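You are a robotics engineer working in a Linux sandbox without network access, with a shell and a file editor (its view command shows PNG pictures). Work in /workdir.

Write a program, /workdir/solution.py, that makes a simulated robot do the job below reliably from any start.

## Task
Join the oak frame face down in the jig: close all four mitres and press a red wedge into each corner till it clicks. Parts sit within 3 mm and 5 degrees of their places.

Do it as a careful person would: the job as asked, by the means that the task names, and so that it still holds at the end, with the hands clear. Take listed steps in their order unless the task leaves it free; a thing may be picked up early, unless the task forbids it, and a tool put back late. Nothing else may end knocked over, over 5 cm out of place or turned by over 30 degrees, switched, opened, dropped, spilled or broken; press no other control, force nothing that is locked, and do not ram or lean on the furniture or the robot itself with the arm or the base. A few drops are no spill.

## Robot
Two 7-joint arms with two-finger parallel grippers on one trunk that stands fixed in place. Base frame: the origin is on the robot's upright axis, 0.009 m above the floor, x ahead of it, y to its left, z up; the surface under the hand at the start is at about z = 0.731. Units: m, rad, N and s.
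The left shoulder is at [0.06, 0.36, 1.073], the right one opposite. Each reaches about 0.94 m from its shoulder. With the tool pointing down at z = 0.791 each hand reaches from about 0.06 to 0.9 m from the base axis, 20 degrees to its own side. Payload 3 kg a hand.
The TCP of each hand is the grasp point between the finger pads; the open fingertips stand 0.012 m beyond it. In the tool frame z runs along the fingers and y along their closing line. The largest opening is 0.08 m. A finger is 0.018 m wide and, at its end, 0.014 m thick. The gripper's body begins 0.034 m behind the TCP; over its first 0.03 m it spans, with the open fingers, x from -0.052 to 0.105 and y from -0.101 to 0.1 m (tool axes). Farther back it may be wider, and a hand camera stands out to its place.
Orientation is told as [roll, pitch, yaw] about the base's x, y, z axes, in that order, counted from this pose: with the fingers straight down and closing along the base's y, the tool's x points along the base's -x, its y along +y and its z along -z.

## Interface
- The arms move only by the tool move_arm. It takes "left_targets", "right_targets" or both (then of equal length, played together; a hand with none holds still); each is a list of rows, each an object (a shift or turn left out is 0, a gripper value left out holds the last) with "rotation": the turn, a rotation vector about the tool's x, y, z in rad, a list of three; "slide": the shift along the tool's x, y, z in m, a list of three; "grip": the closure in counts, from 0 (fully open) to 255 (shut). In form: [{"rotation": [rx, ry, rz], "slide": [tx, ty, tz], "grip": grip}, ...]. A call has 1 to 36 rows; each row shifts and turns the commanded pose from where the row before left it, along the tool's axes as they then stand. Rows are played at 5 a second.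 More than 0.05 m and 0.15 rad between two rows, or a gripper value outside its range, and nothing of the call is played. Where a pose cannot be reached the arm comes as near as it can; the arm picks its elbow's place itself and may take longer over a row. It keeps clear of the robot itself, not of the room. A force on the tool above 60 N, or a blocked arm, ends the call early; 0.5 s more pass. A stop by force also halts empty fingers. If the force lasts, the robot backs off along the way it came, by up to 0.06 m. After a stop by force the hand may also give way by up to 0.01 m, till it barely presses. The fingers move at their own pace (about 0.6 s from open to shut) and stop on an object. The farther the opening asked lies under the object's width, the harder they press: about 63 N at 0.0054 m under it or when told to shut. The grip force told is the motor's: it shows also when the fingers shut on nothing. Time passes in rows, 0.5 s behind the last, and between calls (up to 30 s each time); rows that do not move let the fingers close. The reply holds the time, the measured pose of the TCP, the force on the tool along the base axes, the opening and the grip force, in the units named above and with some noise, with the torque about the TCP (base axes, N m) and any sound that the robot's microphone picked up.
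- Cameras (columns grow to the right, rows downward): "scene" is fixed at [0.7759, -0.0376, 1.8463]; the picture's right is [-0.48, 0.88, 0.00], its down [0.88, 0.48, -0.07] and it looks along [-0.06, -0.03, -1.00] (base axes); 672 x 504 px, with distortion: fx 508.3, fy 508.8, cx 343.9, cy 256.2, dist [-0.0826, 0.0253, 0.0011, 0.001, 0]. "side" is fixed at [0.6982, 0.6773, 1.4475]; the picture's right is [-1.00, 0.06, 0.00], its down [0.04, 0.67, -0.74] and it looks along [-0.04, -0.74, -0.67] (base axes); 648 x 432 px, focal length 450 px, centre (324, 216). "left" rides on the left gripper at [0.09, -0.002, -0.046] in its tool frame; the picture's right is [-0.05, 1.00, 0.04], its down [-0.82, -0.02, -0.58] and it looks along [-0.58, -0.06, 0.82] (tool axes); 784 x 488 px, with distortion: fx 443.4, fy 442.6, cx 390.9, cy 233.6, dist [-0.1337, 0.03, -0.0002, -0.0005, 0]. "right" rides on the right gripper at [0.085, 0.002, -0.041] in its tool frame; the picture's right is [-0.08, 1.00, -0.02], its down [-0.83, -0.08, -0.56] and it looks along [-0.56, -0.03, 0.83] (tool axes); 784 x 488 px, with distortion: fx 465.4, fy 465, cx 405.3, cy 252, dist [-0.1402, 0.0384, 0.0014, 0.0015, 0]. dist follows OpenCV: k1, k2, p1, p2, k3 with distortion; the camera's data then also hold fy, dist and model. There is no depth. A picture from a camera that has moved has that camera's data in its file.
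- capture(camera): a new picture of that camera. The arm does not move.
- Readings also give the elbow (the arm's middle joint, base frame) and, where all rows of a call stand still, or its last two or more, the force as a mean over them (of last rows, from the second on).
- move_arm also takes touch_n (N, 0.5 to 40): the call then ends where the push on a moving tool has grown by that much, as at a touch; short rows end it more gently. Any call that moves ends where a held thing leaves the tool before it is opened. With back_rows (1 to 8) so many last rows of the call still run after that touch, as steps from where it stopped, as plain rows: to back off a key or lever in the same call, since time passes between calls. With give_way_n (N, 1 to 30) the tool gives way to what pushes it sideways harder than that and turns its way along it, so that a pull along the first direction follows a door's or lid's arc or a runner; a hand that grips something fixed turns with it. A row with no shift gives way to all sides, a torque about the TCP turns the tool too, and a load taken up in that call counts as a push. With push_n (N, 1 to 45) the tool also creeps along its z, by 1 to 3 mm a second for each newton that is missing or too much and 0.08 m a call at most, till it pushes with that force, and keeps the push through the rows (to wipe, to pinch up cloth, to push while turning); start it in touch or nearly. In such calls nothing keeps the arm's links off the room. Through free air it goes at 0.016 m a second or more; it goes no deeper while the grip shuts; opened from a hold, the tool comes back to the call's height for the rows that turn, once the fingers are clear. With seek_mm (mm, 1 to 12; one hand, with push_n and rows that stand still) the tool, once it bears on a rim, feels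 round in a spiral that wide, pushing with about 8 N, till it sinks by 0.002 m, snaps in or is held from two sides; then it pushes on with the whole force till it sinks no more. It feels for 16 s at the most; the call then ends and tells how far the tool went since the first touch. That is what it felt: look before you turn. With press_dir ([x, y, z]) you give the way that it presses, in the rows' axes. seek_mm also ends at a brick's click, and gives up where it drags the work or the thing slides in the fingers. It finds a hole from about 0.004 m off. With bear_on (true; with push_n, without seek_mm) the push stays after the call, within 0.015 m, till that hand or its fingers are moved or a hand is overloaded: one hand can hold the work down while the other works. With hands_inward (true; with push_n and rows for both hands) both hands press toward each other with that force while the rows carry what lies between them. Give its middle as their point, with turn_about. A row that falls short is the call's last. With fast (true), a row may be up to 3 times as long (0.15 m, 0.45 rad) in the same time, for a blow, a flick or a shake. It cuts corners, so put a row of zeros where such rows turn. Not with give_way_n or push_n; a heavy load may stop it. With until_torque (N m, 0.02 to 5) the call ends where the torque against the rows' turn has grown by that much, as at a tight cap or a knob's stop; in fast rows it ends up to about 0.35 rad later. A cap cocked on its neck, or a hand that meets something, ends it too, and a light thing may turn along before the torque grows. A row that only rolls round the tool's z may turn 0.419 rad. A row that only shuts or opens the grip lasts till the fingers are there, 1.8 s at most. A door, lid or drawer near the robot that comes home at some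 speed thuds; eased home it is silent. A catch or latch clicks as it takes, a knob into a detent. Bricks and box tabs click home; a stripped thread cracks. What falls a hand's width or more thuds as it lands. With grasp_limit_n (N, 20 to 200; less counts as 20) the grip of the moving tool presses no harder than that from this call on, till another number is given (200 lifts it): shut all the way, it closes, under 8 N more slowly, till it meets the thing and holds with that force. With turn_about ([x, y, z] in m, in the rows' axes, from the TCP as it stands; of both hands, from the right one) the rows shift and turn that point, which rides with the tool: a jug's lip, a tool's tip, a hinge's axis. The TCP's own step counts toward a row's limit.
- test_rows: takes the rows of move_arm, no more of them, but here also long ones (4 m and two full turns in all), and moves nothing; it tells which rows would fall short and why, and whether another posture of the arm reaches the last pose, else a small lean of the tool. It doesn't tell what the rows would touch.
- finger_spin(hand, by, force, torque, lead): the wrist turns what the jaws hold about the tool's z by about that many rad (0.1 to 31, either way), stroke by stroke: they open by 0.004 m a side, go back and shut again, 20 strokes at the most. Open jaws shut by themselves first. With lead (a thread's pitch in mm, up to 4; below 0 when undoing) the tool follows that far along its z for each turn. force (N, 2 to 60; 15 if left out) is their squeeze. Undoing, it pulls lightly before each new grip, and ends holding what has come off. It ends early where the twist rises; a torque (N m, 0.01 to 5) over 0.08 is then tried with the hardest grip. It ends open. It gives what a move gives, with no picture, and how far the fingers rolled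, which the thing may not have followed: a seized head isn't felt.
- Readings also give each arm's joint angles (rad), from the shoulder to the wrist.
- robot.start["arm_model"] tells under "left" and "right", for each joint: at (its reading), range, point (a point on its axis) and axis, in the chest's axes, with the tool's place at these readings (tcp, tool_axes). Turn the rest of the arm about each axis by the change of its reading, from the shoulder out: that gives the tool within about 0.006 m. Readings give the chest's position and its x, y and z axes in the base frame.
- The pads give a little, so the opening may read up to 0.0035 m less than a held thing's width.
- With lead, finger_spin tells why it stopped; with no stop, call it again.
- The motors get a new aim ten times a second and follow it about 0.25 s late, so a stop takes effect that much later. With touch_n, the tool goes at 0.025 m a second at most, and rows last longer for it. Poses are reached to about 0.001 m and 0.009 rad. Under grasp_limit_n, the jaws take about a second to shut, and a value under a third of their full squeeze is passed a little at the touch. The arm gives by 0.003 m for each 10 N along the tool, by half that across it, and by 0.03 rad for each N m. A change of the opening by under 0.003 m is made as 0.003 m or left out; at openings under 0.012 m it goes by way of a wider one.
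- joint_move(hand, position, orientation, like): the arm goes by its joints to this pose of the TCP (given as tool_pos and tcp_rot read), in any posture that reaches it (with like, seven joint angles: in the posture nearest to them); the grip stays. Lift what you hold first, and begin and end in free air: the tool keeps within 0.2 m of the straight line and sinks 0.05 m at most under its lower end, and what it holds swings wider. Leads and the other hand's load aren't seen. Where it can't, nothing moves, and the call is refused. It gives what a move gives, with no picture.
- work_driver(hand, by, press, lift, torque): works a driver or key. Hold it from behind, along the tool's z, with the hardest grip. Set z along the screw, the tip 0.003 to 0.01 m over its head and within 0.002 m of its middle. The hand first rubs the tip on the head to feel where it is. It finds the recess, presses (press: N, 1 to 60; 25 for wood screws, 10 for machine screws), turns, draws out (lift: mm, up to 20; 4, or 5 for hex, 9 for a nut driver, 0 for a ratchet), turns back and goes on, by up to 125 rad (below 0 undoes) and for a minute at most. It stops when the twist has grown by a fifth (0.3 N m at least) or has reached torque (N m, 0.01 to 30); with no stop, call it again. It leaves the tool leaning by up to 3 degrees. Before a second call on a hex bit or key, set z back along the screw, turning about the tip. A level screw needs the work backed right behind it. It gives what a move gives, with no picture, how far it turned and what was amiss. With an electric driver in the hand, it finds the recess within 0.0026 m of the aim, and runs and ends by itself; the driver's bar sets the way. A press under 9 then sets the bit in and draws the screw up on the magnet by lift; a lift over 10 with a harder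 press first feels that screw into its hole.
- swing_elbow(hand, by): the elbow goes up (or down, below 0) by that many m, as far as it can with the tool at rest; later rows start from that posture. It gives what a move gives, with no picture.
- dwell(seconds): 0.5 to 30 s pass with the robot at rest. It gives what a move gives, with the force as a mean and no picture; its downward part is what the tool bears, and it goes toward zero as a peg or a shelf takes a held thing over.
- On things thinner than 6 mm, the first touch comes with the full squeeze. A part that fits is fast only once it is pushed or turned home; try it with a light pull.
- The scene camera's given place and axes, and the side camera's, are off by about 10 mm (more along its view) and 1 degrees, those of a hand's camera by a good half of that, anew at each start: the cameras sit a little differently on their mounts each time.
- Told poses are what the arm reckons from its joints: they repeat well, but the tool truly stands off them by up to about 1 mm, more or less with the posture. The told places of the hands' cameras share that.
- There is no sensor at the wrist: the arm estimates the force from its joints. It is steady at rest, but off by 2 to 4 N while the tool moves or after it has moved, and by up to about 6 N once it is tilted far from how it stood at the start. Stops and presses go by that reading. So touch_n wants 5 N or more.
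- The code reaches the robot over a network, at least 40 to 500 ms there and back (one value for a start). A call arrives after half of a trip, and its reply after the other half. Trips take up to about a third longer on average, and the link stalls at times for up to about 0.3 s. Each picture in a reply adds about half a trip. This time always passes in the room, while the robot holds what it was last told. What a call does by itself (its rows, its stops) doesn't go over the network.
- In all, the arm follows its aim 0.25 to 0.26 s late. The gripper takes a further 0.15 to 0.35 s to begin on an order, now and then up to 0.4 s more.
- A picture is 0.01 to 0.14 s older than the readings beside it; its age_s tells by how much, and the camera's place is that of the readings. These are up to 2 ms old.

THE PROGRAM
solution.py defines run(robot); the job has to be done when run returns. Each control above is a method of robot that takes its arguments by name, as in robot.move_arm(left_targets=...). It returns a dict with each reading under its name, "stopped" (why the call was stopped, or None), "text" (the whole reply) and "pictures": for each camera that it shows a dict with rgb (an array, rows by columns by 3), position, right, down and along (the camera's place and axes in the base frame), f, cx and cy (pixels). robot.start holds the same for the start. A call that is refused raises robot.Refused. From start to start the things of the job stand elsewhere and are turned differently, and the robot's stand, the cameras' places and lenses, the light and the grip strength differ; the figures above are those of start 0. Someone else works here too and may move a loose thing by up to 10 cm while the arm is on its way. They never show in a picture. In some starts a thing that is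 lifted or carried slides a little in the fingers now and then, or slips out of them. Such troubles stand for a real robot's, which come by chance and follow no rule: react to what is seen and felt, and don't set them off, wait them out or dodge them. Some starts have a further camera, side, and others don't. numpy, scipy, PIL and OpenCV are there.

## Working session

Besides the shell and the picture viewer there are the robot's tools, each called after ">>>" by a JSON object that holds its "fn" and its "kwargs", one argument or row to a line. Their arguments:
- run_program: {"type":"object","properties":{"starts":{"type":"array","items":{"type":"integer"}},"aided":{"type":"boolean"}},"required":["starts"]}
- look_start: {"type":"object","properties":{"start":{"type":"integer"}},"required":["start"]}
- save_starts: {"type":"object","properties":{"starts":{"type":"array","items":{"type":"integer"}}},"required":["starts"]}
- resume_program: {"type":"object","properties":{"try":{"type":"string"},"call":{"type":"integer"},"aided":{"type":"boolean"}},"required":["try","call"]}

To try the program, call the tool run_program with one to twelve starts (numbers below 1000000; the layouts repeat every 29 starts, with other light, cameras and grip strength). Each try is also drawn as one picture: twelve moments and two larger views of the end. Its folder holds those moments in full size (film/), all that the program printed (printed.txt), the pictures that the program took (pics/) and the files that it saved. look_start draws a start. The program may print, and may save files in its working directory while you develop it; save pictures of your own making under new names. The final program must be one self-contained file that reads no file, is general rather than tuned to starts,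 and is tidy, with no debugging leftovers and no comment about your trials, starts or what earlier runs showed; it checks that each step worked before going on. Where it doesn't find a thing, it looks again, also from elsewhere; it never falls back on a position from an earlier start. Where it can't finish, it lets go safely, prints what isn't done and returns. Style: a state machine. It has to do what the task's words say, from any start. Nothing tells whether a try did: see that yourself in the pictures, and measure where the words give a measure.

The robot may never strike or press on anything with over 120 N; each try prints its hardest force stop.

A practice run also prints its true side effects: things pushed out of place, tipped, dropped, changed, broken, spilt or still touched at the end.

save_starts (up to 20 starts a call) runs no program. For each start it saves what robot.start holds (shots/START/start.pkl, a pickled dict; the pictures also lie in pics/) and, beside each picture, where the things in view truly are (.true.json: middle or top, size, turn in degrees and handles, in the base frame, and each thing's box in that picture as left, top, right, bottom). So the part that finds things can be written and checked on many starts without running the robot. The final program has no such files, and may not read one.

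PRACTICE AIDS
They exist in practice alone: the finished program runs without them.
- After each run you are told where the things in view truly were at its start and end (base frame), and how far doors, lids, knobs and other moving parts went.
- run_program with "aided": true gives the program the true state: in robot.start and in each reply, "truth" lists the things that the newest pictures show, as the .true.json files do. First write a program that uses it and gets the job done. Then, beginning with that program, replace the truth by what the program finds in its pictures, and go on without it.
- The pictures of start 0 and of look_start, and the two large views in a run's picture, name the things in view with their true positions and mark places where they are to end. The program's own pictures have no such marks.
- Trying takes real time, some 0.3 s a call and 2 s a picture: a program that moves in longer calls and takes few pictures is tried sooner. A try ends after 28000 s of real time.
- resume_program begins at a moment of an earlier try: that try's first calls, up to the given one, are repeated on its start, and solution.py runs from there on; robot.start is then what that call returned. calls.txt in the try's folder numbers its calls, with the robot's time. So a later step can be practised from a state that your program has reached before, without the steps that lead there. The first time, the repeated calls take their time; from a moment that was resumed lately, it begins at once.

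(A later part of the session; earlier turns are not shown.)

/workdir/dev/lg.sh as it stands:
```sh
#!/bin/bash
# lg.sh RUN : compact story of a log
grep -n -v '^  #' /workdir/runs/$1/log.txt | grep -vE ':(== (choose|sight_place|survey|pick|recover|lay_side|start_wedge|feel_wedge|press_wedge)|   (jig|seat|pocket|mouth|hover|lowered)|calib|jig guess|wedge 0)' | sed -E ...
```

>>> {"fn": "run_program", "kwargs": {
  "starts": [2009,2012,2038,2041,2033,2036,2058,2043],
  "aided": true
}}

```text
start 2009: the program ran to its end; ended at 941 s after 623 calls; force stops 0; side effects: none; picture: runs/032_start2009/film.png
truly, at the start (base frame, m): frame jig middle [0.755, -0.104, 0.758], turned -82.0 degrees; long oak side middle [0.776, -0.406, 0.765], turned -158.0 degrees; short oak side middle [0.745, 0.154, 0.765], turned 12.0 degrees; long oak side middle [0.743, 0.083, 0.765], turned 10.0 degrees; short oak side middle [0.724, 0.221, 0.765], turned 31.0 degrees; red corner wedge middle [0.837, -0.258, 0.752], turned -76.0 degrees; red corner wedge middle [0.849, 0.208, 0.761], turned -139.0 degrees; red corner wedge middle [0.833, -0.481, 0.756], turned 49.0 degrees; red corner wedge middle [0.772, 0.284, 0.761], turned -155.0 degrees; short side board middle [0.764, 0.196, 0.75], turned 111.0 degrees
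truly, at the end (base frame, m): frame jig middle [0.757, -0.103, 0.758], turned -82.0 degrees; long oak side middle [0.692, -0.112, 0.77], turned -82.0 degrees; short oak side middle [0.769, -0.193, 0.77], turned 8.0 degrees; long oak side middle [0.822, -0.094, 0.77], turned 98.0 degrees; short oak side middle [0.745, -0.014, 0.77], turned -172.0 degrees; red corner wedge middle [0.837, -0.186, 0.775], turned -171.0 degrees; red corner wedge middle [0.701, -0.204, 0.775], turned -82.0 degrees; red corner wedge middle [0.812, -0.002, 0.775], turned -82.0 degrees; red corner wedge middle [0.676, -0.02, 0.775], turned 8.0 degrees
pick: the fingers missed the wedge
press_wedge: a wedge did not click
The frame is joined and all four wedges are home.
calls 623 pics 106 t=941 real 785 cpu 87

start 2012: the program ran to its end; ended at 817 s after 482 calls; force stops 0; side effects: none; picture: runs/032_start2012/film.png
truly, at the start (base frame, m): frame jig middle [0.73, -0.045, 0.743], turned -73.0 degrees; long oak side middle [0.676, 0.323, 0.75], turned -97.0 degrees; short oak side middle [0.851, -0.246, 0.75], turned -13.0 degrees; long oak side middle [0.827, -0.333, 0.75], turned -168.0 degrees; short oak side middle [0.764, 0.205, 0.75], turned -179.0 degrees; red corner wedge middle [0.613, 0.312, 0.745], turned -116.0 degrees; red corner wedge middle [0.618, 0.233, 0.745], turned 111.0 degrees; red corner wedge middle [0.643, 0.124, 0.745], turned -152.0 degrees; red corner wedge middle [0.706, 0.131, 0.745], turned 158.0 degrees; short side board middle [0.71, 0.232, 0.734], turned -75.0 degrees; long side board middle [0.806, -0.314, 0.734], turned -67.0 degrees
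truly, at the end (base frame, m): frame jig middle [0.731, -0.045, 0.743], turned -73.0 degrees; long oak side middle [0.795, -0.025, 0.755], turned 107.0 degrees; short oak side middle [0.758, -0.134, 0.755], turned 17.0 degrees; long oak side middle [0.666, -0.065, 0.755], turned -73.0 degrees; short oak side middle [0.703, 0.044, 0.755], turned -163.0 degrees; red corner wedge middle [0.77, 0.067, 0.76], turned -73.0 degrees; red corner wedge middle [0.635, 0.026, 0.76], turned 17.0 degrees; red corner wedge middle [0.826, -0.116, 0.76], turned -163.0 degrees; red corner wedge middle [0.691, -0.157, 0.76], turned 107.0 degrees
The frame is joined and all four wedges are home.
calls 482 pics 85 t=817 real 673 cpu 79

start 2038: the program ran to its end; ended at 2266 s after 1400 calls; force stops 0; side effects: none; picture: runs/032_start2038/film.png
truly, at the start (base frame, m): frame jig middle [0.755, -0.104, 0.758], turned -82.0 degrees; long oak side middle [0.776, -0.406, 0.765], turned -158.0 degrees; short oak side middle [0.745, 0.154, 0.765], turned 12.0 degrees; long oak side middle [0.743, 0.083, 0.765], turned 10.0 degrees; short oak side middle [0.724, 0.221, 0.765], turned 31.0 degrees; red corner wedge middle [0.837, -0.259, 0.752], turned -76.0 degrees; red corner wedge middle [0.849, 0.207, 0.761], turned -139.0 degrees; red corner wedge middle [0.833, -0.481, 0.756], turned 49.0 degrees; red corner wedge middle [0.772, 0.284, 0.761], turned -155.0 degrees; long side board middle [0.796, -0.369, 0.75], turned 84.0 degrees; short side board middle [0.764, 0.196, 0.75], turned 111.0 degrees
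truly, at the end (base frame, m): frame jig middle [0.755, -0.104, 0.758], turned -82.0 degrees; long oak side middle [0.82, -0.095, 0.77], turned 97.0 degrees; short oak side middle [0.743, -0.014, 0.77], turned -172.0 degrees; long oak side middle [0.69, -0.113, 0.77], turned -82.0 degrees; short oak side middle [0.767, -0.194, 0.77], turned 8.0 degrees; red corner wedge middle [0.835, -0.187, 0.775], turned -172.0 degrees; red corner wedge middle [0.7, -0.205, 0.775], turned -83.0 degrees; red corner wedge middle [0.811, -0.003, 0.775], turned -83.0 degrees; red corner wedge middle [0.675, -0.021, 0.775], turned -172.0 degrees
choose: no long side is in sight and within reach
choose: no short side is in sight and within reach
choose: no short side is in sight and within reach
choose: no short side is in sight and within reach
choose: no short side is in sight and within reach
choose: no short side is in sight and within reach
The frame is joined and all four wedges are home.
calls 1400 pics 252 t=2266 real 1495 cpu 219

start 2041: the program ran to its end; ended at 712 s after 495 calls; force stops 0; side effects: none; picture: runs/032_start2041/film.png
truly, at the start (base frame, m): frame jig middle [0.73, -0.045, 0.743], turned -73.0 degrees; long oak side middle [0.676, 0.323, 0.75], turned -97.0 degrees; short oak side middle [0.851, -0.246, 0.75], turned -13.0 degrees; long oak side middle [0.827, -0.333, 0.75], turned -168.0 degrees; short oak side middle [0.764, 0.205, 0.75], turned -179.0 degrees; red corner wedge middle [0.613, 0.312, 0.745], turned -116.0 degrees; red corner wedge middle [0.618, 0.233, 0.745], turned 111.0 degrees; red corner wedge middle [0.643, 0.124, 0.745], turned -152.0 degrees; red corner wedge middle [0.706, 0.131, 0.745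], turned 158.0 degrees; short side board middle [0.71, 0.232, 0.734], turned -75.0 degrees; long side board middle [0.806, -0.314, 0.734], turned -67.0 degrees
truly, at the end (base frame, m): frame jig middle [0.68, -0.09, 0.743], turned -72.0 degrees; long oak side middle [0.745, -0.069, 0.755], turned 108.0 degrees; short oak side middle [0.71, -0.178, 0.755], turned 18.0 degrees; long oak side middle [0.616, -0.111, 0.755], turned -72.0 degrees; short oak side middle [0.651, -0.002, 0.755], turned -162.0 degrees; red corner wedge middle [0.717, 0.023, 0.761], turned -72.0 degrees; red corner wedge middle [0.618, 0.233, 0.745], turned 111.0 degrees; red corner wedge middle [0.777, -0.159, 0.761], turned 18.0 degrees; red corner wedge middle [0.583, -0.022, 0.761], turned 18.0 degrees
sight_place: the pocket is not where it should be
sight_place: the pocket is not where it should be
sight_place: the pocket is not where it should be
sight_place: the pocket is not where it should be
sight_place: the pocket is not where it should be
sight_place: the pocket is not where it should be
sight_place: the pocket is not where it should be
sight_place: the pocket is not where it should be
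sight_place: the pocket is not where it should be
sight_place: the pocket is not where it should be
sight_place: the pocket is not where it should be
sight_place: the pocket is not where it should be
sight_place: the pocket is not where it should be
sight_place: the pocket is not where it should be
sight_place: the pocket is not where it should be
sight_place: the pocket is not where it should be
sight_place: the pocket is not where it should be
sight_place: the pocket is not where it should be
sight_place: the pocket is not where it should be
sight_place: the pocket is not where it should be
Not done: the wedge at (95, 70) mm in the jig; the wedge at (95, -70) mm in the jig; the wedge at (-95, 70) mm in the jig; the wedge at (-95, -70) mm in the jig
calls 495 pics 113 t=712 real 632 cpu 96

start 2033: the program ran to its end; ended at 1828 s after 1288 calls; force stops 0; side effects: none; picture: runs/032_start2033/film.png
truly, at the start (base frame, m): frame jig middle [0.684, 0.013, 0.754], turned 81.0 degrees; long oak side middle [0.748, 0.318, 0.76], turned 172.0 degrees; short oak side middle [0.817, -0.243, 0.76], turned 0.0 degrees; long oak side middle [0.743, 0.262, 0.76], turned -16.0 degrees; short oak side middle [0.851, -0.322, 0.76], turned 173.0 degrees; red corner wedge middle [0.713, -0.372, 0.755], turned -138.0 degrees; red corner wedge middle [0.686, -0.269, 0.755], turned 140.0 degrees; red corner wedge middle [0.664, -0.168, 0.747], turned 119.0 degrees; red corner wedge middle [0.81, -0.398, 0.747], turned 10.0 degrees; long side board middle [0.748, 0.301, 0.744], turned -88.0 degrees
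truly, at the end (base frame, m): frame jig middle [0.69, 0.017, 0.754], turned 81.0 degrees; long oak side middle [0.762, 0.006, 0.767], turned 81.0 degrees; short oak side middle [0.675, -0.082, 0.767], turned -9.0 degrees; long oak side middle [0.618, 0.028, 0.767], turned -99.0 degrees; short oak side middle [0.705, 0.116, 0.767], turned 171.0 degrees; red corner wedge middle [0.631, 0.13, 0.772], turned 171.0 degrees; red corner wedge middle [0.749, -0.097, 0.772], turned 171.0 degrees; red corner wedge middle [0.599, -0.073, 0.772], turned 81.0 degrees; red corner wedge middle [0.781, 0.107, 0.772], turned -99.0 degrees
lay_aside: stopped in row 3 (right hand): the held thing left the tool; the commanded pose is now the measured one
press_wedge: a wedge did not click
lay_aside: stopped (right hand): the held thing left the tool; the commanded pose is now the measured one
start_wedge: the wedge does not go into its pocket
start_wedge: the wedge does not go into its pocket
lay_aside: stopped in row 3 (left hand): the held thing left the tool; the commanded pose is now the measured one
The frame is joined and all four wedges are home.
calls 1288 pics 217 t=1828 real 1467 cpu 165

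start 2036: the program ran to its end; ended at 1240 s after 823 calls; force stops 0; side effects: none; picture: runs/032_start2036/film.png
truly, at the start (base frame, m): frame jig middle [0.587, -0.147, 0.756], turned 76.0 degrees; long oak side middle [0.738, 0.171, 0.764], turned 158.0 degrees; short oak side middle [0.647, 0.067, 0.764], turned 175.0 degrees; long oak side middle [0.586, -0.345, 0.764], turned -6.0 degrees; short oak side middle [0.708, 0.121, 0.764], turned -13.0 degrees; red corner wedge middle [0.692, -0.004, 0.759], turned -132.0 degrees; red corner wedge middle [0.62, 0.205, 0.759], turned -31.0 degrees; red corner wedge middle [0.548, 0.057, 0.759], turned 75.0 degrees; red corner wedge middle [0.54, -0.552, 0.753], turned -11.0 degrees; short side board middle [0.684, 0.101, 0.748], turned 72.0 degrees; long side board middle [0.606, -0.442, 0.748], turned 88.0 degrees
truly, at the end (base frame, m): frame jig middle [0.585, -0.143, 0.756], turned 75.0 degrees; long oak side middle [0.521, -0.125, 0.768], turned -105.0 degrees; short oak side middle [0.609, -0.055, 0.768], turned 165.0 degrees; long oak side middle [0.649, -0.16, 0.768], turned 75.0 degrees; short oak side middle [0.56, -0.231, 0.768], turned -15.0 degrees; red corner wedge middle [0.677, -0.07, 0.772], turned -106.0 degrees; red corner wedge middle [0.493, -0.216, 0.772], turned 75.0 degrees; red corner wedge middle [0.627, -0.252, 0.772], turned 165.0 degrees; red corner wedge middle [0.543, -0.034, 0.772], turned 165.0 degrees
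press_wedge: a wedge did not click
The frame is joined and all four wedges are home.
calls 823 pics 139 t=1240 real 1016 cpu 131

start 2058: the program ran to its end; ended at 733 s after 478 calls; force stops 0; side effects: none; picture: runs/032_start2058/film.png
truly, at the start (base frame, m): frame jig middle [0.774, -0.084, 0.757], turned -85.0 degrees; long oak side middle [0.877, -0.399, 0.764], turned -36.0 degrees; short oak side middle [0.807, -0.312, 0.764], turned -171.0 degrees; long oak side middle [0.814, 0.106, 0.763], turned -2.0 degrees; short oak side middle [0.842, 0.251, 0.764], turned -7.0 degrees; red corner wedge middle [0.697, -0.42, 0.76], turned -134.0 degrees; red corner wedge middle [0.748, -0.361, 0.76], turned 166.0 degrees; red corner wedge middle [0.759, -0.454, 0.76], turned -41.0 degrees; red corner wedge middle [0.677, -0.289, 0.76], turned 51.0 degrees; short side board middle [0.786, -0.382, 0.749], turned -97.0 degrees
truly, at the end (base frame, m): frame jig middle [0.774, -0.084, 0.757], turned -85.0 degrees; long oak side middle [0.843, -0.078, 0.77], turned 95.0 degrees; short oak side middle [0.765, 0.01, 0.77], turned -175.0 degrees; long oak side middle [0.705, -0.09, 0.77], turned -85.0 degrees; short oak side middle [0.782, -0.179, 0.77], turned 5.0 degrees; red corner wedge middle [0.837, 0.02, 0.774], turned 95.0 degrees; red corner wedge middle [0.711, -0.188, 0.774], turned -85.0 degrees; red corner wedge middle [0.854, -0.175, 0.774], turned 5.0 degrees; red corner wedge middle [0.693, 0.007, 0.774], turned 4.0 degrees
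The frame is joined and all four wedges are home.
calls 478 pics 78 t=733 real 623 cpu 83

start 2043: the program ran to its end; ended at 855 s after 507 calls; force stops 0; side effects: none; picture: runs/032_start2043/film.png
truly, at the start (base frame, m): frame jig middle [0.752, -0.185, 0.762], turned -174.0 degrees; long oak side middle [0.758, -0.493, 0.768], turned -157.0 degrees; short oak side middle [0.666, 0.061, 0.769], turned -11.0 degrees; long oak side middle [0.764, -0.384, 0.768], turned 180.0 degrees; short oak side middle [0.682, 0.16, 0.769], turned 152.0 degrees; red corner wedge middle [0.608, 0.02, 0.764], turned 149.0 degrees; red corner wedge middle [0.681, 0.204, 0.764], turned 107.0 degrees; red corner wedge middle [0.801, 0.16, 0.764], turned 172.0 degrees; red corner wedge middle [0.666, 0.007, 0.764], turned -144.0 degrees; short side board middle [0.704, 0.099, 0.753], turned 82.0 degrees; long side board middle [0.73, -0.476, 0.752], turned 93.0 degrees
truly, at the end (base frame, m): frame jig middle [0.752, -0.185, 0.762], turned -174.0 degrees; long oak side middle [0.76, -0.256, 0.774], turned 6.0 degrees; short oak side middle [0.85, -0.174, 0.774], turned 96.0 degrees; long oak side middle [0.744, -0.114, 0.774], turned -174.0 degrees; short oak side middle [0.655, -0.196, 0.774], turned -84.0 degrees; red corner wedge middle [0.861, -0.248, 0.779], turned 6.0 degrees; red corner wedge middle [0.66, -0.27, 0.779], turned -83.0 degrees; red corner wedge middle [0.643, -0.122, 0.779], turned 6.0 degrees; red corner wedge middle [0.845, -0.1, 0.779], turned 96.0 degrees
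pick: the short side is not where it was
The frame is joined and all four wedges are home.
calls 507 pics 90 t=854 real 688 cpu 88
```

```bash
cd /workdir && grep -n -v '^  #.*\(join\|move\)' runs/032_start2041/log.txt | sed -E 's/ s=[0-9.]+//g; s/  +/ /g' | awk '/pocket is not/{c++} c<3' | tail -48 | cut -c1-200; grep ' jig jig' runs/032_start2041/log.txt | cut -c1-130 | head -9;  grep ' pocket pocket' runs/032_start2041/log.txt | cut -c1-130
```

```text
454:== choose
455:== sight_place
458: #342 capture left -> pic 69
461: #345 capture left -> pic 70
462: pocket pocket p=[0.69 0.19 0.7 ] rpy=[-0. -0. -0.67] sup=0.73
463:== pick
464: plan left wedge p=[706.35 130.77 745.62] rpy=[-0. 0. 23.67] sup=0.78 grip [ 0. -0. 10.7] [ 0. -0. 0.] [30.13 30.13] wedge p=[0.01 0. 2.94] rpy=[ 0. 0. 180.] sup=0.78 cost 0.0
468: #349 capture left -> pic 71
471: #352 capture left -> pic 72
477: #358 capture left -> pic 73
478: hover 0.77 wedge p=[706.17 132.16 746.23] rpy=[-0.03 0.01 23.25] sup=0.70 err [0.2 1.2 1.2 0.3]
481: lowered [-0.26 -0.27 0.47] [ 0.19 0.07 -0.18]
483:== start_wedge
488: #366 capture left -> pic 74
489: heldw err [ 0.1 -0.5 -1.4 -0.5]
490: mouth 0.72 [-0.09 -0.14 0.31]
493: lowered [ 0.5 -0.63 1.06] [ 0.03 -0.2 0.14]
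496:== feel_wedge
502: proud 1.1 wood 1.0
504:== choose
505:== sight_place
506: pocket pocket p=[0. 0. 0.] rpy=[0. 0. 0.] sup=0.00
507:!! the pocket is not where it should be
508:== recover
513: #381 capture left -> pic 75
516: #384 capture left -> pic 76
517: jig jig p=[679.77 -88.39 742.75] rpy=[ -0.11 -0.19 108.18] sup=0.71 err [-0.2 1.6 -1.3 0.2]
518: seat long side p=[ 0.03 -0.16 0.61] rpy=[ 0. -0. 0.09] sup=0.56 0.6957146982058606 0.0778998668949985
519: seat long side p=[0.25 0.04 0.11] rpy=[-0. -0. -0.02] sup=0.62 0.28970904123515945 0.02372525599426234
520: seat short side p=[-0.28 -0.07 0.02] rpy=[-0. -0. 0.04] sup=0.66 0.31731717207492777 0.021310814163566283
521: seat short side p=[ 0.27 -0.25 -0.09] rpy=[-0. 0. 0.06] sup=0.56 0.4451163422042635 -0.019917987624082367
522:== survey
523:== choose
524:== sight_place
525: pocket pocket p=[0. 0. 0.] rpy=[0. 0. 0.] sup=0.00
526:!! the pocket is not where it should be
527:== recover
530: #387 capture left -> pic 77
533: #390 capture left -> pic 78
534: jig jig p=[679.68 -88.3 742.63] rpy=[ -0.14 -0.21 108.17] sup=0.72 err [-0.3 1.7 -1.4 0.2]
535: seat long side p=[ 0.08 -0.14 0.55] rpy=[ 0. -0. 0.05] sup=0.54 0.6139386110414253 0.09092040313638039
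536: seat long side p=[0.2 0.08 0.17] rpy=[-0. -0. -0.08] sup=0.59 0.3442395319099139 0.03635253948823247
537: seat short side p=[-0.31 -0.14 -0.1 ] rpy=[-0. -0. 0.09] sup=0.65 0.415074713352612 0.04790303780512806
538: seat short side p=[ 0.25 -0.23 0.01] rpy=[-0. 0. 0.07] sup=0.55 0.43540313422291443 -0.019113730532651974
539:== survey
540:== choose
541:== sight_place
542: pocket pocket p=[0. 0. 0.] rpy=[0. 0. 0.] sup=0.00
   jig jig p=[730.23 -44.36 744.4 ] rpy=[ -0.01  -0.03 107.06] s=1.0064 sup=0.79 err [0.2 0.6 0.4 0.1]
   jig jig p=[728.82 -47.9  743.93] rpy=[ -0.01  -0.04 108.56] s=1.0064 sup=0.07 err [48.8 42.1 -0.1  0.6]
   jig jig p=[679.78 -88.53 742.78] rpy=[ -0.05  -0.09 108.25] s=1.0117 sup=0.61 err [-0.2  1.5 -1.2  0.2]
   jig jig p=[679.8  -88.43 743.05] rpy=[ -0.08  -0.15 108.22] s=1.0117 sup=0.62 err [-0.2  1.6 -0.9  0.2]
   jig jig p=[680.75 -89.46 743.14] rpy=[ -0.04  -0.14 108.26] s=1.0117 sup=0.65 err [ 0.7  0.5 -0.9  0.3]
   jig jig p=[679.86 -89.45 743.03] rpy=[ -0.06  -0.15 108.29] s=1.0117 sup=0.73 err [-0.1  0.5 -1.   0.3]
   jig jig p=[679.97 -89.38 742.9 ] rpy=[ -0.08  -0.16 108.26] s=1.0117 sup=0.75 err [-0.   0.6 -1.1  0.3]
   jig jig p=[679.77 -88.39 742.75] rpy=[ -0.11  -0.19 108.18] s=1.0117 sup=0.71 err [-0.2  1.6 -1.3  0.2]
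   jig jig p=[679.68 -88.3  742.63] rpy=[ -0.14  -0.21 108.17] s=1.0117 sup=0.72 err [-0.3  1.7 -1.4  0.2]
   pocket pocket p=[ 0.05 -0.29  1.55] rpy=[-0.   -0.    0.07] s=1.0117 sup=0.76
   pocket pocket p=[ 0.52 -0.66  0.63] rpy=[-0.    0.   -0.44] s=1.0117 sup=0.85
   pocket pocket p=[0.69 0.19 0.7 ] rpy=[-0.   -0.   -0.67] s=1.0117 sup=0.73
   pocket pocket p=[0. 0. 0.] rpy=[0. 0. 0.] s=1.0117 sup=0.00
   pocket pocket p=[0. 0. 0.] rpy=[0. 0. 0.] s=1.0117 sup=0.00
   pocket pocket p=[0. 0. 0.] rpy=[0. 0. 0.] s=1.0117 sup=0.00
   pocket pocket p=[0. 0. 0.] rpy=[0. 0. 0.] s=1.0117 sup=0.00
   pocket pocket p=[0. 0. 0.] rpy=[0. 0. 0.] s=1.0117 sup=0.00
   pocket pocket p=[0. 0. 0.] rpy=[0. 0. 0.] s=1.0117 sup=0.00
   pocket pocket p=[0. 0. 0.] rpy=[0. 0. 0.] s=1.0117 sup=0.00
   pocket pocket p=[0. 0. 0.] rpy=[0. 0. 0.] s=1.0117 sup=0.00
   pocket pocket p=[0. 0. 0.] rpy=[0. 0. 0.] s=1.0117 sup=0.00
   pocket pocket p=[0. 0. 0.] rpy=[0. 0. 0.] s=1.0117 sup=0.00
   pocket pocket p=[0. 0. 0.] rpy=[0. 0. 0.] s=1.0117 sup=0.00
   pocket pocket p=[0. 0. 0.] rpy=[0. 0. 0.] s=1.0117 sup=0.00
   pocket pocket p=[0. 0. 0.] rpy=[0. 0. 0.] s=1.0117 sup=0.00
   pocket pocket p=[0. 0. 0.] rpy=[0. 0. 0.] s=1.0117 sup=0.00
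   pocket pocket p=[0. 0. 0.] rpy=[0. 0. 0.] s=1.0117 sup=0.00
   pocket pocket p=[0. 0. 0.] rpy=[0. 0. 0.] s=1.0117 sup=0.00
   pocket pocket p=[0. 0. 0.] rpy=[0. 0. 0.] s=1.0117 sup=0.00
   pocket pocket p=[0. 0. 0.] rpy=[0. 0. 0.] s=1.0117 sup=0.00
   pocket pocket p=[0. 0. 0.] rpy=[0. 0. 0.] s=1.0117 sup=0.00
   pocket pocket p=[0. 0. 0.] rpy=[0. 0. 0.] s=1.0117 sup=0.00
```

```bash
cd /workdir && dev/lg.sh 032_start2038 190 | head -70
```

```text
1:== find_jig
8:== calibrate
73:== fit_jig
95: adopt wedge p=[831.5 -481.3 756.2] rpy=[0.4 -59.3 110.7] sup=0.6 err [-1.5 -0.3 0.3 16.7]
104: adopt wedge p=[836.7 -259.0 752.0] rpy=[0. 0. 148.4] sup=0.5 err [-0.3 -0.1 0.1 -0.5]
124: adopt wedge p=[849.2 207.3 760.7] rpy=[-0. -0. 86.3] sup=0.7 err [0.2 0.3 -0.3 0.4]
132: adopt wedge p=[771.6 283.8 760.7] rpy=[-0. -0. 70.7] sup=0.7 err [-0.3 -0.2 -0.2 0.8]
195:!! no long side is in sight and within reach
222: adopt wedge p=[836.3 -259.1 751.6] rpy=[-0. 0. 148.6] sup=0.5 err [-0.6 -0.2 -0.4 -0.3]
237: adopt wedge p=[849.2 207.4 761.1] rpy=[-0. 0. 86.1] sup=0.7 err [0.2 0.4 0.1 0.1]
250: adopt wedge p=[831.7 -481.3 756.1 ] rpy=[-0.7 58.8 -69.3] sup=0.5 err [-1.3 -0.3 0.1 16.7]
271: adopt wedge p=[771.5 283.7 760.3] rpy=[-0. 0. 70.7] sup=0.7 err [-0.4 -0.3 -0.7 0.8]
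280: bar 0.4 [770.9 -402.2 763.6] ('long side p=[771.7 -402.9 760.3] rpy=[-13.9 -4.8 -157.5] sup=0.6', np.float64(71.6631098479798))
288: seek ('long side p=[775.1 -406.1 765.7] rpy=[-0. -0. -158.5] sup=0.7', np.float64(127.7486375341031))
289: adopt long side p=[775.1 -406.1 765.7] rpy=[-0. -0. -158.5] sup=0.7 err [-0.8 -0.1 0.7 -0.6]
356: plan right long side p=[775.1 -406.1 765.7] rpy=[-0. -0. -158.5] sup=0.7 grip [13.0 -3.4 13.1] [-0. -8.0 0. ] [38.3 38.3] long side p=[0. 0.6 1.0] rpy=[-3.4 0. 0. ] sup=0.7 cost 4.0
374: held 0.5 [-0.7 0.0 -0.1] [0.2 0.0 0.3] err [0.6 -0.4 -0.8 0.5]
380: pushed [0.4 -3.5 0.1] 3.78925926151659
395:!! no short side is in sight and within reach
417: adopt wedge p=[836.3 -259.3 752.1] rpy=[0. 0. 148.4] sup=0.6 err [-0.6 -0.3 0.1 -0.5]
432: adopt wedge p=[849.1 207.3 760.4] rpy=[-0. 0. 85.9] sup=0.7 err [0.1 0.4 -0.6 -0. ]
449: adopt wedge p=[831.5 -481.4 756.0] rpy=[-1.1 59.3 -69.4] sup=0.6 err [-1.5 -0.4 0. 16.6]
496: adopt wedge p=[771.6 283.6 760.6] rpy=[-0. 0. 70.1] sup=0.7 err [-0.3 -0.4 -0.3 0.1]
529:!! no short side is in sight and within reach
545: bar 0.4 [773.1 60.2 763.6] ('long side p=[754.3 60.8 784.4] rpy=[111.2 -13.5 -166.6] sup=0.5', np.float64(24.58026105562658))
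556: seek ('long side p=[742.4 83.2 764.9] rpy=[0. 0. 9.4] sup=0.7', np.float64(88.4704769888776))
557: adopt long side p=[742.4 83.2 764.9] rpy=[0. 0. 9.4] sup=0.7 err [-0.6 0.3 -0.1 -0.5]
570: adopt wedge p=[836.4 -259.1 751.8] rpy=[0. 0. 148.3] sup=0.6 err [-0.5 -0.1 -0.2 -0.6]
579: adopt wedge p=[831.5 -481.4 755.8] rpy=[-1.2 59.1 -69.5] sup=0.6 err [-1.4 -0.4 -0.1 16.4]
594: adopt wedge p=[849.0 207.2 760.6] rpy=[-0. 0. 86.0] sup=0.7 err [0. 0.3 -0.3 0. ]
611: bar 0.3 [861.7 -0.5 763.6] ('short side p=[851.6 29.9 767.0] rpy=[0. -0. -78.3] sup=0.3', np.float64(-6.86402755919024))
619: seek None
627: adopt wedge p=[771.5 283.7 760.6] rpy=[-0. 0. 71.1] sup=0.7 err [-0.4 -0.3 -0.4 1.1]
657: bar 0.3 [743.1 152.7 763.6] ('short side p=[744.4 154.0 764.7] rpy=[-0. 0. 11.6] sup=0.7', np.float64(76.3131891048182))
665: seek ('short side p=[744.7 153.8 765.2] rpy=[0. 0. 11.5] sup=0.7', np.float64(158.4893043947263))
666: adopt short side p=[744.7 153.8 765.2] rpy=[0. 0. 11.5] sup=0.7 err [-0.3 -0.1 0.2 -0.4]
674: bar 0.3 [701.1 38.5 763.6] None
682: seek None
687: bar 0.3 [731.7 47.3 763.6] ('long side p=[749.6 55.9 761.7] rpy=[97.9 1.5 9.5] sup=0.5', np.float64(17.09205817927872))
695: seek None
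723: plan left short side p=[744.7 153.8 765.2] rpy=[0. 0. 11.5] sup=0.7 grip [14.6 -3.4 12. ] [0. -0. 0.] [38.3 38.3] short side p=[0. 0. 0.] rpy=[0. 0. 0.] sup=0.7 cost 0.1
740: held 0.7 [0.2 0.6 -0.1] [-0.1 -0.0 0.4] err [-0.4 -0.8 0.4 0.3]
746: pushed [0.3 -1.5 0.1] 2.526522556975717
763: plan left long side p=[742.4 83.2 764.9] rpy=[0. 0. 9.4] sup=0.7 grip [-29.3 -3.4 12. ] [0. -0. 0.] [38.3 38.3] long side p=[0. 0. 0.] rpy=[0. 0. 0.] sup=0.7 cost 0.3
781: held 0.6 [-0.1 -0.2 -0.9] [-0.0 -0.2 -0.1] err [0.4 0.7 1.1 -0.3]
782: SLID
788: pushed [-0.5 -1.5 -0.0] 2.6265225569756
803:!! no short side is in sight and within reach
831: adopt wedge p=[836.3 -259.1 751.8] rpy=[0. 0. 148.6] sup=0.5 err [-0.7 -0.1 -0.1 -0.3]
846: adopt wedge p=[849.2 207.4 760.6] rpy=[-0. -0. 86.6] sup=0.7 err [0.3 0.5 -0.4 0.6]
863: adopt wedge p=[831.6 -481.4 755.4] rpy=[0.5 -59.2 110.7] sup=0.6 err [-1.4 -0.4 -0.6 16.8]
881: adopt wedge p=[771.6 283.6 760.8] rpy=[-0. 0. 71.0] sup=0.7 err [-0.4 -0.3 -0.1 1.1]
942:!! no short side is in sight and within reach
972: adopt wedge p=[836.2 -259.0 751.3] rpy=[0. 0. 148.3] sup=0.6 err [-0.7 -0.1 -0.6 -0.7]
987: adopt wedge p=[849.1 207.5 761.4] rpy=[-0. -0. 86.6] sup=0.7 err [0.2 0.5 0.4 0.6]
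1000: adopt wedge p=[831.4 -481.2 756.2] rpy=[1.3 -59.3 110.5] sup=0.6 err [-1.5 -0.2 0.3 16.6]
1013: bar 0.3 [869.2 -45.6 763.6] None
1025: seek None
1039: adopt wedge p=[771.6 283.8 760.9] rpy=[-0. 0. 70.0] sup=0.7 err [-0.3 -0.2 -0. 0. ]
1100: bar 0.4 [803.4 80.6 763.6] None
1111: seek None
1113:!! no short side is in sight and within reach
1142: adopt wedge p=[836.4 -259.1 752.2] rpy=[0. 0. 148.5] sup=0.6 err [-0.5 -0.2 0.3 -0.4]
1157: adopt wedge p=[849.1 207.5 760.8] rpy=[-0. 0. 86.2] sup=0.7 err [0.1 0.5 -0.1 0.3]
1174: adopt wedge p=[831.5 -481.3 756.5] rpy=[1.1 -59.3 110.4] sup=0.6 err [-1.5 -0.4 0.6 16.5]
1192: adopt wedge p=[771.6 283.7 760.4] rpy=[-0. 0. 70.9] sup=0.7 err [-0.3 -0.2 -0.5 0.9]
1209: bar 0.3 [991.5 36.3 763.6] None
1217: seek None
1218: bar 0.2 [951.1 9.3 763.6] None
1225: seek None
```

```bash
cd /workdir && cat src/45_find.py src/40_calibrate.py; grep -n 'capture' runs/032_start2038/log.txt | sed -n 17,45p | tr '\n' ' ' | sed 's/  */ /g'
```

```text
# ---------------------------------------------------------------- finding things

def edge_maps(view, points, pool):
    """For eight edge directions, how clear an edge lies near each point of a lattice, thinned by pool."""
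    colour, seen = view.from_above(points)
    smooth = cv2.GaussianBlur(colour, (0, 0), 0.8)
    down, across = np.gradient(smooth, axis=(0, 1)) / (cv2.blur(colour, (11, 11)) + 25)
    steps = np.array([norm(across * np.cos(a) - down * np.sin(a)) for a in np.arange(8) * np.pi / 8], np.float32)
    steps = np.maximum(steps - 0.7 * np.roll(steps, 4, 0), 0) ** 2 * seen
    return [cv2.blur(cv2.dilate(step / (step + 0.1 ** 2), np.ones((pool + 1,) * 2)), (pool,) * 2)[::pool, ::pool]
            for step in steps]


def outlines(models, view, site, reach, yaws, cell):
    """For each model, where on the plane of a site, within a reach and at which of the yaws, its outline fits best."""
    view, storey, pitch = view.within(site), 7 * MM, 3 * cell
    border = int(max(norm(model.half) for model in models) / pitch) + 1
    rows, columns = (2 * np.array(reach) / pitch).astype(int) + 1
    floor = lattice(*[np.arange(-3 * border, 3 * (count + border)) * cell for count in (rows, columns)], [0])[:, :, 0]
    maps = lru_cache(lambda level: edge_maps(view, floor - (*reach, -storey * level), 3))
    for model in models:
        tangents = model.shape.tangents @ model.pose.R.T
        upper = (model.shape.outward @ model.pose.R[2] > -0.55) & (abs(tangents[:, 2]) < 0.8)
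        edges, bearings = model.edges[upper], heading(tangents[upper].T)
        levels = [maps(round((z - model.foot) / storey)) for z in edges[:, 2]]
        scores = np.zeros((len(yaws), rows, columns), np.float32)
        for score, yaw in zip(scores, yaws):
            cells = np.round(edges @ turn(Z * yaw).T / pitch).astype(int) + border
            for (i, j, _), level, way in zip(cells, levels, np.round((bearings + yaw) * 8 / np.pi).astype(int) % 8):
                score += level[way][i:i + rows, j:j + columns]
        k, i, j = np.unravel_index(scores.argmax(), scores.shape)
        stand = Pose(np.array([i, j, 0]) * pitch - (*reach, model.foot), turn(Z * yaws[k]))
        yield Thing(model.shape, site @ stand @ model.pose, model.scale, scores.max() / len(edges))


def best(things):
    return max(things, key=lambda thing: thing.support, default=None)


def overlap(first, second):
    return any(a.holds(b.place(b.shape.points * 0.7)).mean() > 0.1 for a, b in ((first, second), (second, first)))


def find_jig(views, table, cell):
    """The jig standing on a table of that height, or None."""
    models = [Thing(JIG, Pose(), scale) for scale in (1, 0.94, 0.97, 1.035, 1.07)]
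    jig = best(outlines(models, views[0], Pose([0.65, 0, table]), (0.3, 0.5), np.radians(np.arange(0, 180, 2.5)), cell))
    log("jig guess", desc(jig))  # DEV
    if jig.support < 0.5:
        return None
    for _ in range(3):
        jig = fit(jig, views, spread(3, 0.01, 0.01, 1.5, 0.02))
        jig = jig.at(jig.pose.moved(Z * (table - jig.foot)))
    return fit(jig, views, spread(1, 2, 0.05, 0.5, 0.01), search=False) if len(views) > 1 else jig


def oak_map(view):
    """How much browner than the table each pixel is, from 0 to 1. The table's hue is fitted across the picture."""
    colour, excess = cv2.blur(view.rgb, (5, 5)), view.brown - view.arm.brown
    wooden = (warmth(colour) > view.arm.wood) & (colour[..., 0] > 0.3 * np.percentile(colour[..., 0], 80))
    x, y = np.indices(excess.shape) / len(excess)
    terms, sparse, hue = np.stack([x ** 0, x, y, x * x, x * y, y * y], -1), np.s_[::6, ::6], np.zeros(6)
    for _ in range(6):
        weights = wooden[sparse] / (1 + ((excess[sparse] - terms[sparse] @ hue) / 0.04) ** 2)
        weighted = (terms[sparse] * weights[..., None]).reshape(-1, 6)
        hue = np.linalg.solve(weighted.T @ weighted + np.eye(6), weighted.T @ (weights * excess[sparse]).ravel())
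    return np.tanh(np.maximum(excess - terms @ hue, 0) / 0.15).astype(np.float32) * wooden * view.open


def in_oak(view):
    """The same view with the oak bright and all else grey."""
    plain = copy.copy(view)
    plain.rgb = np.dstack([100 + 100 * oak_map(view)] * 3)
    return plain


def oak_bars(view, height, known, least):
    """Poses along the oak-coloured bars in a view that are at least so clear, apart from known things."""
    oak = oak_map(view)
    offsets = lattice(*[np.arange(-0.45, 0.45, 5 * MM)] * 2, [0])[:, :, 0]
    frames = [Pose(view.hit(view.centre, height), turn(Z * yaw)) for yaw in np.radians(np.arange(0, 180, 4))]
    pixels = np.array([view.project(frame(offsets)) for frame in frames], np.float32)
    seen, bodies = view.shows(pixels), [thing.corners for thing in known]
    along = np.exp(-np.linspace(-1.25, 1.25, 45) ** 4)
    across = np.array([-1, -1, -1, -1, 0, 1, 3, 4, 4, 4, 3, 1, 0, -1, -1, -1, -1]) / 20
    for _ in range(5):
        for body in bodies:
            oak[view.distance_from(body) < 3] = 0
        scores = np.array([cv2.sepFilter2D(view.sample(grid, oak) * mask, -1, across, along / along.sum())
                           for grid, mask in zip(pixels, seen)])
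        if scores.max() < least:
            return
        k, i, j = np.unravel_index(scores.argmax(), scores.shape)
        bar = frames[k] @ Pose(offsets[i, j])
        bar.score = scores.max()  # DEV
        bodies = [bar(box((-0.1, 0.1), (-0.018, 0.018), [0]))]
        yield bar


def is_oak(side):
    """Whether the pictures confirm a side by its edges and by its colour."""
    core = side.place(lattice(np.linspace(-0.6, 0.6, 15), (-0.6, -0.2, 0.3), [0.4])[:, :, 0] * side.shape.half)
    votes = [(warmth(colour) > view.arm.wood)[seen] for view in side.views for colour, seen in [view.from_above(core)]]
    return side.support > 0.35 and sum(map(np.sum, votes)) > 0.8 * sum(map(len, votes))


def contrast(side, view):
    """How much of a side's outline has browner wood within than without. Each end counts as much as a flank."""
    distance = view.distance_from(side.corners) * norm(view.pose.p - side.pose.p) / view.focal[0]
    within, without = (distance == 0) & (view.open > 0), (abs(distance - 5 * MM) < 3 * MM) & (view.open > 0)
    if within.sum() < 100:
        return 0
    steps = np.clip((np.percentile(view.brown[within], 30) - view.brown[without]) / 0.06, 0, 1)
    offsets = view.hit(np.argwhere(without)[:, ::-1], side.pose.p[2]) - side.pose.p
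    along, across = offsets @ side.pose.R[:, 0], offsets @ np.cross(Z, side.pose.R[:, 0])
    sectors = np.where(abs(along) > side.half[0] - 0.02, 2 * np.sign(along), np.sign(across))
    return np.mean([steps[sectors == k].mean() if (sectors == k).sum() > 20 else 0.5 for k in (-2, -1, 1, 2)])


def evidence(side):
    """How well the pictures speak for a side lying just so; above 0 it is plausible.
    Edges along the side count little, since the grain mimics them. A plain face fits anywhere more easily."""
    edges = Edges(side, side.views, 4)
    found = edges.nearness(np.zeros(len(edges.index)), 0.9).max(1)
    gains = np.where(abs(side.shape.tangents[edges.index, 0]) > 0.9, 0.4 * found - 0.12, 1.6 * found - 1)
    return gains.sum() + sum(50 * contrast(side, view) - 20 * (side.pose.R[2, 2] < -0.5) - 10 for view in side.views)


def side_guesses(views, bar, table, scale):
    """Rough poses of either kind of side near a bar: face down, on its edge and face up."""
    models = [Thing(shape, Pose(R=turn(X * roll)), scale) for shape in (LONG, SHORT) for roll in (0, np.pi / 2, np.pi)]
    site = Pose([*bar.p[:2], np.clip(bar.p[2] - 0.014, table, table + 0.025)], turn(Z * heading(bar.R[:, 0])))
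    yaws = np.radians(np.add.outer((0, 180), np.arange(-16, 17, 2)).ravel())
    guesses = [Thing(shape, bar, scale) for shape in (LONG, SHORT)]
    for view in (*views, *map(in_oak, views)):
        guesses += [new for new in outlines(models, view, site, (0.045, 0.018), yaws, MM)
                    if all(new.shape is not old.shape or new.pose.differs(old.pose, 4 * MM, 0.05) for old in guesses)]
    return guesses


def find_side(views, bar, table, scale):
    """The side that lies about along a bar, on a face, on its edge or leaning; or None."""
    wide, narrow = spread(3, 8, 5, 2), spread(1.5, 2, 1, 1)
    trials = [fit(guess.at(guess.pose @ Pose(R=turn(X * roll))), views, doubt)
              for guess in side_guesses(views, bar, table, scale)
              for roll, doubt in ((0, narrow), (0, wide), (0.4, wide), (-0.4, wide))]
    trials = sorted((trial for trial in trials if trial.support > 0.27), key=evidence)[-8:]
    trials += [fit(trial, views, spread(2, 5, 4, 1.5)) for trial in trials]
    side = max((trial for trial in trials if trial.foot > table - 8 * MM and is_oak(trial)), key=evidence, default=None)
    if side is None or evidence(side) < 0:
        return None
    levelled = side.pose.moved(0, np.cross(side.pose.R @ nearest_axis(side.pose.R[2]), Z))
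    level = fit(side.at(levelled), views, spread(1, 2, 0.01, 0.5), search=False)
    return side if side.support > level.support + 0.06 else level


def red_blobs(view, height):
    """The outlines, in pixels, of red patches of a wedge's size at that height; the reddest first."""
    red = cv2.GaussianBlur(redness(view.rgb), (0, 0), 0.7) * view.open
    span = np.ones((int(0.035 * view.focal[0] / max(view.pose.p[2] - height, 0.05)),) * 2)
    labels, _ = ndimage.label((red > 0.42) & (cv2.morphologyEx(red, cv2.MORPH_TOPHAT, span) > 0.3))
    blobs = {}
    for label in np.flatnonzero(np.bincount(labels.ravel()) > 8)[1:]:
        peak = np.percentile(red[labels == label], 90)
        patch = (labels == label) & (red > 0.6 * peak)
        outline = max(cv2.findContours(patch.astype(np.uint8), cv2.RETR_EXTERNAL, cv2.CHAIN_APPROX_NONE)[0], key=len)
        area = cv2.contourArea(view.hit(outline[:, 0], height)[:, :2].astype(np.float32) / MM)
        if peak > 0.55 and 70 < area < 1100 and view.shows(outline[:, 0]).all():
            blobs[peak] = outline[:, 0].astype(float)
    return [blobs[peak] for peak in sorted(blobs, reverse=True)]


def middle_of(outline):
    return np.array(cv2.minAreaRect(outline.astype(np.float32))[0])


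def is_red(wedge, views):
    """Whether a view shows both halves of a wedge as one red patch."""
    halves = wedge.place(np.outer((0.5, -0.5), X) * WEDGE.half) + Z * wedge.half[2]
    return any(all(cv2.pointPolygonTest(np.float32(blob), tuple(pixel), False) > 0 for pixel in view.project(halves))
               for view in views for blob in red_blobs(view, halves[0, 2]))


def wedges_in(side):
    """The wedges that stick in the open mitres of a side."""
    poses = [Pose([end * (side.half[0] - 15 * MM * side.scale), -3 * MM * side.scale, 3.7 * MM * side.scale],
                  turn(Z * end * np.pi / 4)) for end in (1, -1)]
    wedges = [replace(side, shape=WEDGE, pose=side.pose @ pose) for pose in poses]
    return [wedge for wedge in wedges if is_red(wedge, side.views)]


def find_wedge(views, spot, scale):
    """The wedge nearest to a spot, however it lies, from its silhouettes in two close views; or None."""
    blobs = [min(red_blobs(view, spot[2]), key=lambda blob: norm(middle_of(blob) - view.project(spot)), default=None)
             for view in views]
    if any(blob is None for blob in blobs):
        return None
    middle = least_squares(lambda p: np.ravel([view.project(p) - middle_of(blob) for view, blob in zip(views, blobs)]),
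                           spot, x_scale=MM).x
    ways = turn(np.outer(np.arange(12) * np.pi / 12, Z))[:, 0, :2].T

    def fits(trials, count, tilt):
        corners = middle + scale * WEDGE.corners @ trials.transpose(0, 2, 1)
        misfit = sum(norm(np.ptp(view.project(corners) @ ways, axis=1) - np.ptp(blob @ ways, axis=0))
                     for view, blob in zip(views, blobs))
        return [fit(Thing(WEDGE, Pose(middle, R @ turn(X * roll)), scale), views, spread(0.5, 1.5, tilt, 3))
                for R in trials[np.argsort(misfit)[:count]] for roll in (0, np.pi / 2)]

    yaws = turn(np.outer(np.radians(np.arange(0, 180, 6)), Z))
    flat = best(fits(yaws, 2, 0.01) + fits(yaws @ turn(Y * np.pi / 2), 2, 0.01))
    tilted = best(fits(Rotation.random(4000, random_state=0).as_matrix(), 12, 6))
    log("wedge", flat.support, tilted.support)  # DEV
    leaning = abs(tilted.pose.R[2]).max() < np.cos(0.15) and tilted.support > flat.support + 0.05
    wedge = tilted if leaning else flat
    return wedge if wedge.support > 0.42 else None


# ---------------------------------------------------------------- camera mount

def grain(view, points, margin):
    """The table's grain as seen from above, and where a whole patch of it is in the picture."""
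    colour, seen = view.from_above(points)
    seen &= cv2.blur(warmth(colour), (5, 5)) > view.arm.wood
    light = np.log(colour.sum(-1) + 24)
    seen = cv2.erode(seen.astype(np.uint8), np.ones((margin, margin), np.uint8), borderValue=0)
    return cv2.GaussianBlur(light, (0, 0), 1.0) - cv2.GaussianBlur(light, (0, 0), 4), seen


def peak_offset(scores):
    """Where a clear, rounded peak lies, counted from the middle of the scores; else None."""
    i, j = np.unravel_index(scores.argmax(), scores.shape)
    if scores[i, j] < 0.7 or min(i, j) < 1 or max(i, j) > len(scores) - 2:
        return None
    q = scores[i - 1:i + 2, j - 1:j + 2].astype(float)
    skew = (q[0, 2] + q[2, 0] - q[0, 0] - q[2, 2]) / 4
    curve = np.array([[2 * q[1, 1] - q[0, 1] - q[2, 1], skew], [skew, 2 * q[1, 1] - q[1, 0] - q[1, 2]]])
    if np.linalg.eigvalsh(curve)[0] < 0.015:
        return None
    fine = np.linalg.solve(curve, [q[2, 1] - q[0, 1], q[1, 2] - q[1, 0]]) / 2
    return fine + (i, j) - len(scores) // 2 if abs(fine).max() < 1 else None


def shared_spots(views, middle, search, cell=0.7 * MM, half=14):
    """Spots on the table that two views show, as rows of: view, view, pixel, pixel."""
    points = middle + lattice(*[np.arange(-350, 350) * cell] * 2, [0])[:, :, 0]
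    grains = [grain(view, points, 2 * half + 9) for view in views]
    wide, rows = half + search, []
    inner = np.pad(np.ones((len(points) - 2 * wide,) * 2, np.uint8), wide)
    for a, b in itertools.combinations(range(len(views)), 2):
        (first, seen), (second, also_seen) = grains[a], grains[b]
        spots = cv2.goodFeaturesToTrack(first, 40, 0.01, half, mask=seen & also_seen & inner, blockSize=5)
        for j, i in () if spots is None else spots[:, 0].astype(int):
            offset = peak_offset(cv2.matchTemplate(second[i - wide:i + wide + 1, j - wide:j + wide + 1],
                                                   first[i - half:i + half + 1, j - half:j + half + 1],
                                                   cv2.TM_CCOEFF_NORMED))
            if offset is not None:
                twin = points[i, j] + np.append(offset, 0) * cell
                rows.append([a, b, *views[a].project(points[i, j]), *views[b].project(twin)])
    return np.array(rows)


def table_colour(views):
    """From views of the table: the least warmth of wood, and how brown the table is."""
    colours = np.array([view.rgb[::4, ::4] for view in views])
    wood = np.percentile(warmth(colours), 70) - 0.21
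    return wood, np.median(brownness(colours)[warmth(colours) > wood])


def calibrate(views, middle):
    """From views of the table: the correction of the camera's mount, and the table's height.
    The unknowns are the mount's shift and turn, the height, and the error of the arm's told pose in each view."""
    places, axes = np.array([view.told.p for view in views]), np.array([view.told.R for view in views])

    def misfit(x, trust, *pairs):
        errors = x[7:].reshape(-1, 2, 3)
        starts, turns = places + axes @ x[:3] + errors[:, 0] - Z * x[6], turn(errors[:, 1]) @ axes @ turn(x[3:6])
        lines = [(starts[index], np.einsum("nij,nj->ni", turns[index], rays)) for index, rays in pairs]
        first, second = (start - ray * start[:, 2:] / ray[:, 2:] for start, ray in lines)
        return np.append((first - second)[:, :2] / starts[:, 2].mean(), errors * trust * [[2], [1]])

    x = np.concatenate([np.zeros(6), middle[2:], np.zeros(6 * len(views))])
    for search, tolerance, trust in ((45, 0.01, 20), (5, 0.0015, 0.9)):
        spots = shared_spots(views, np.append(middle[:2], x[6]), search)
        if len(spots) < 40:
            raise Setback("too little of the table's grain is in sight")
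        pairs = [(spots[:, k].astype(int), views[0].rays(spots[:, 2 + 2 * k:4 + 2 * k])) for k in (0, 1)]
        x = least_squares(misfit, x, loss="cauchy", f_scale=tolerance, x_scale=0.01, args=(trust, *pairs)).x
        correction = Pose(x[:3], turn(x[3:6]))
        for view in views:
            view.pose = view.told @ correction
    log("calib", len(spots), x[:7] * 1000, np.median(abs(misfit(x, trust, *pairs))) * 1000, np.median(abs(x[7:])) * 1000)  # DEV
    if np.median(abs(misfit(x, trust, *pairs))) > 0.001 or np.median(abs(x[7:])) > 0.001:
        raise Setback("the views of the table do not agree")
    return correction, x[6]


68: #64 capture right -> pic 16 71: #67 capture right -> pic 17 76: #70 capture right -> pic 18 79: #73 capture right -> pic 19 86: #77 capture right -> pic 20 90: #81 capture right -> pic 21 93: #84 capture right -> pic 22 99: #88 capture right -> pic 23 102: #91 capture right -> pic 24 109: #96 capture right -> pic 25 119: #106 capture left -> pic 26 122: #109 capture left -> pic 27 127: #112 capture left -> pic 28 130: #115 capture left -> pic 29 140: #123 capture right -> pic 30 148: #131 capture left -> pic 31 155: #138 capture right -> pic 32 161: #144 capture left -> pic 33 167: #150 capture right -> pic 34 170: #153 capture right -> pic 35 176: #159 capture right -> pic 36 179: #162 capture right -> pic 37 184: #167 capture right -> pic 38 193: #176 capture left -> pic 39 201: #181 capture left -> pic 40 204: #184 capture left -> pic 41 209: #187 capture left -> pic 42 217: #195 capture right -> pic 43 220: #198 capture right -> pic 44 
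```

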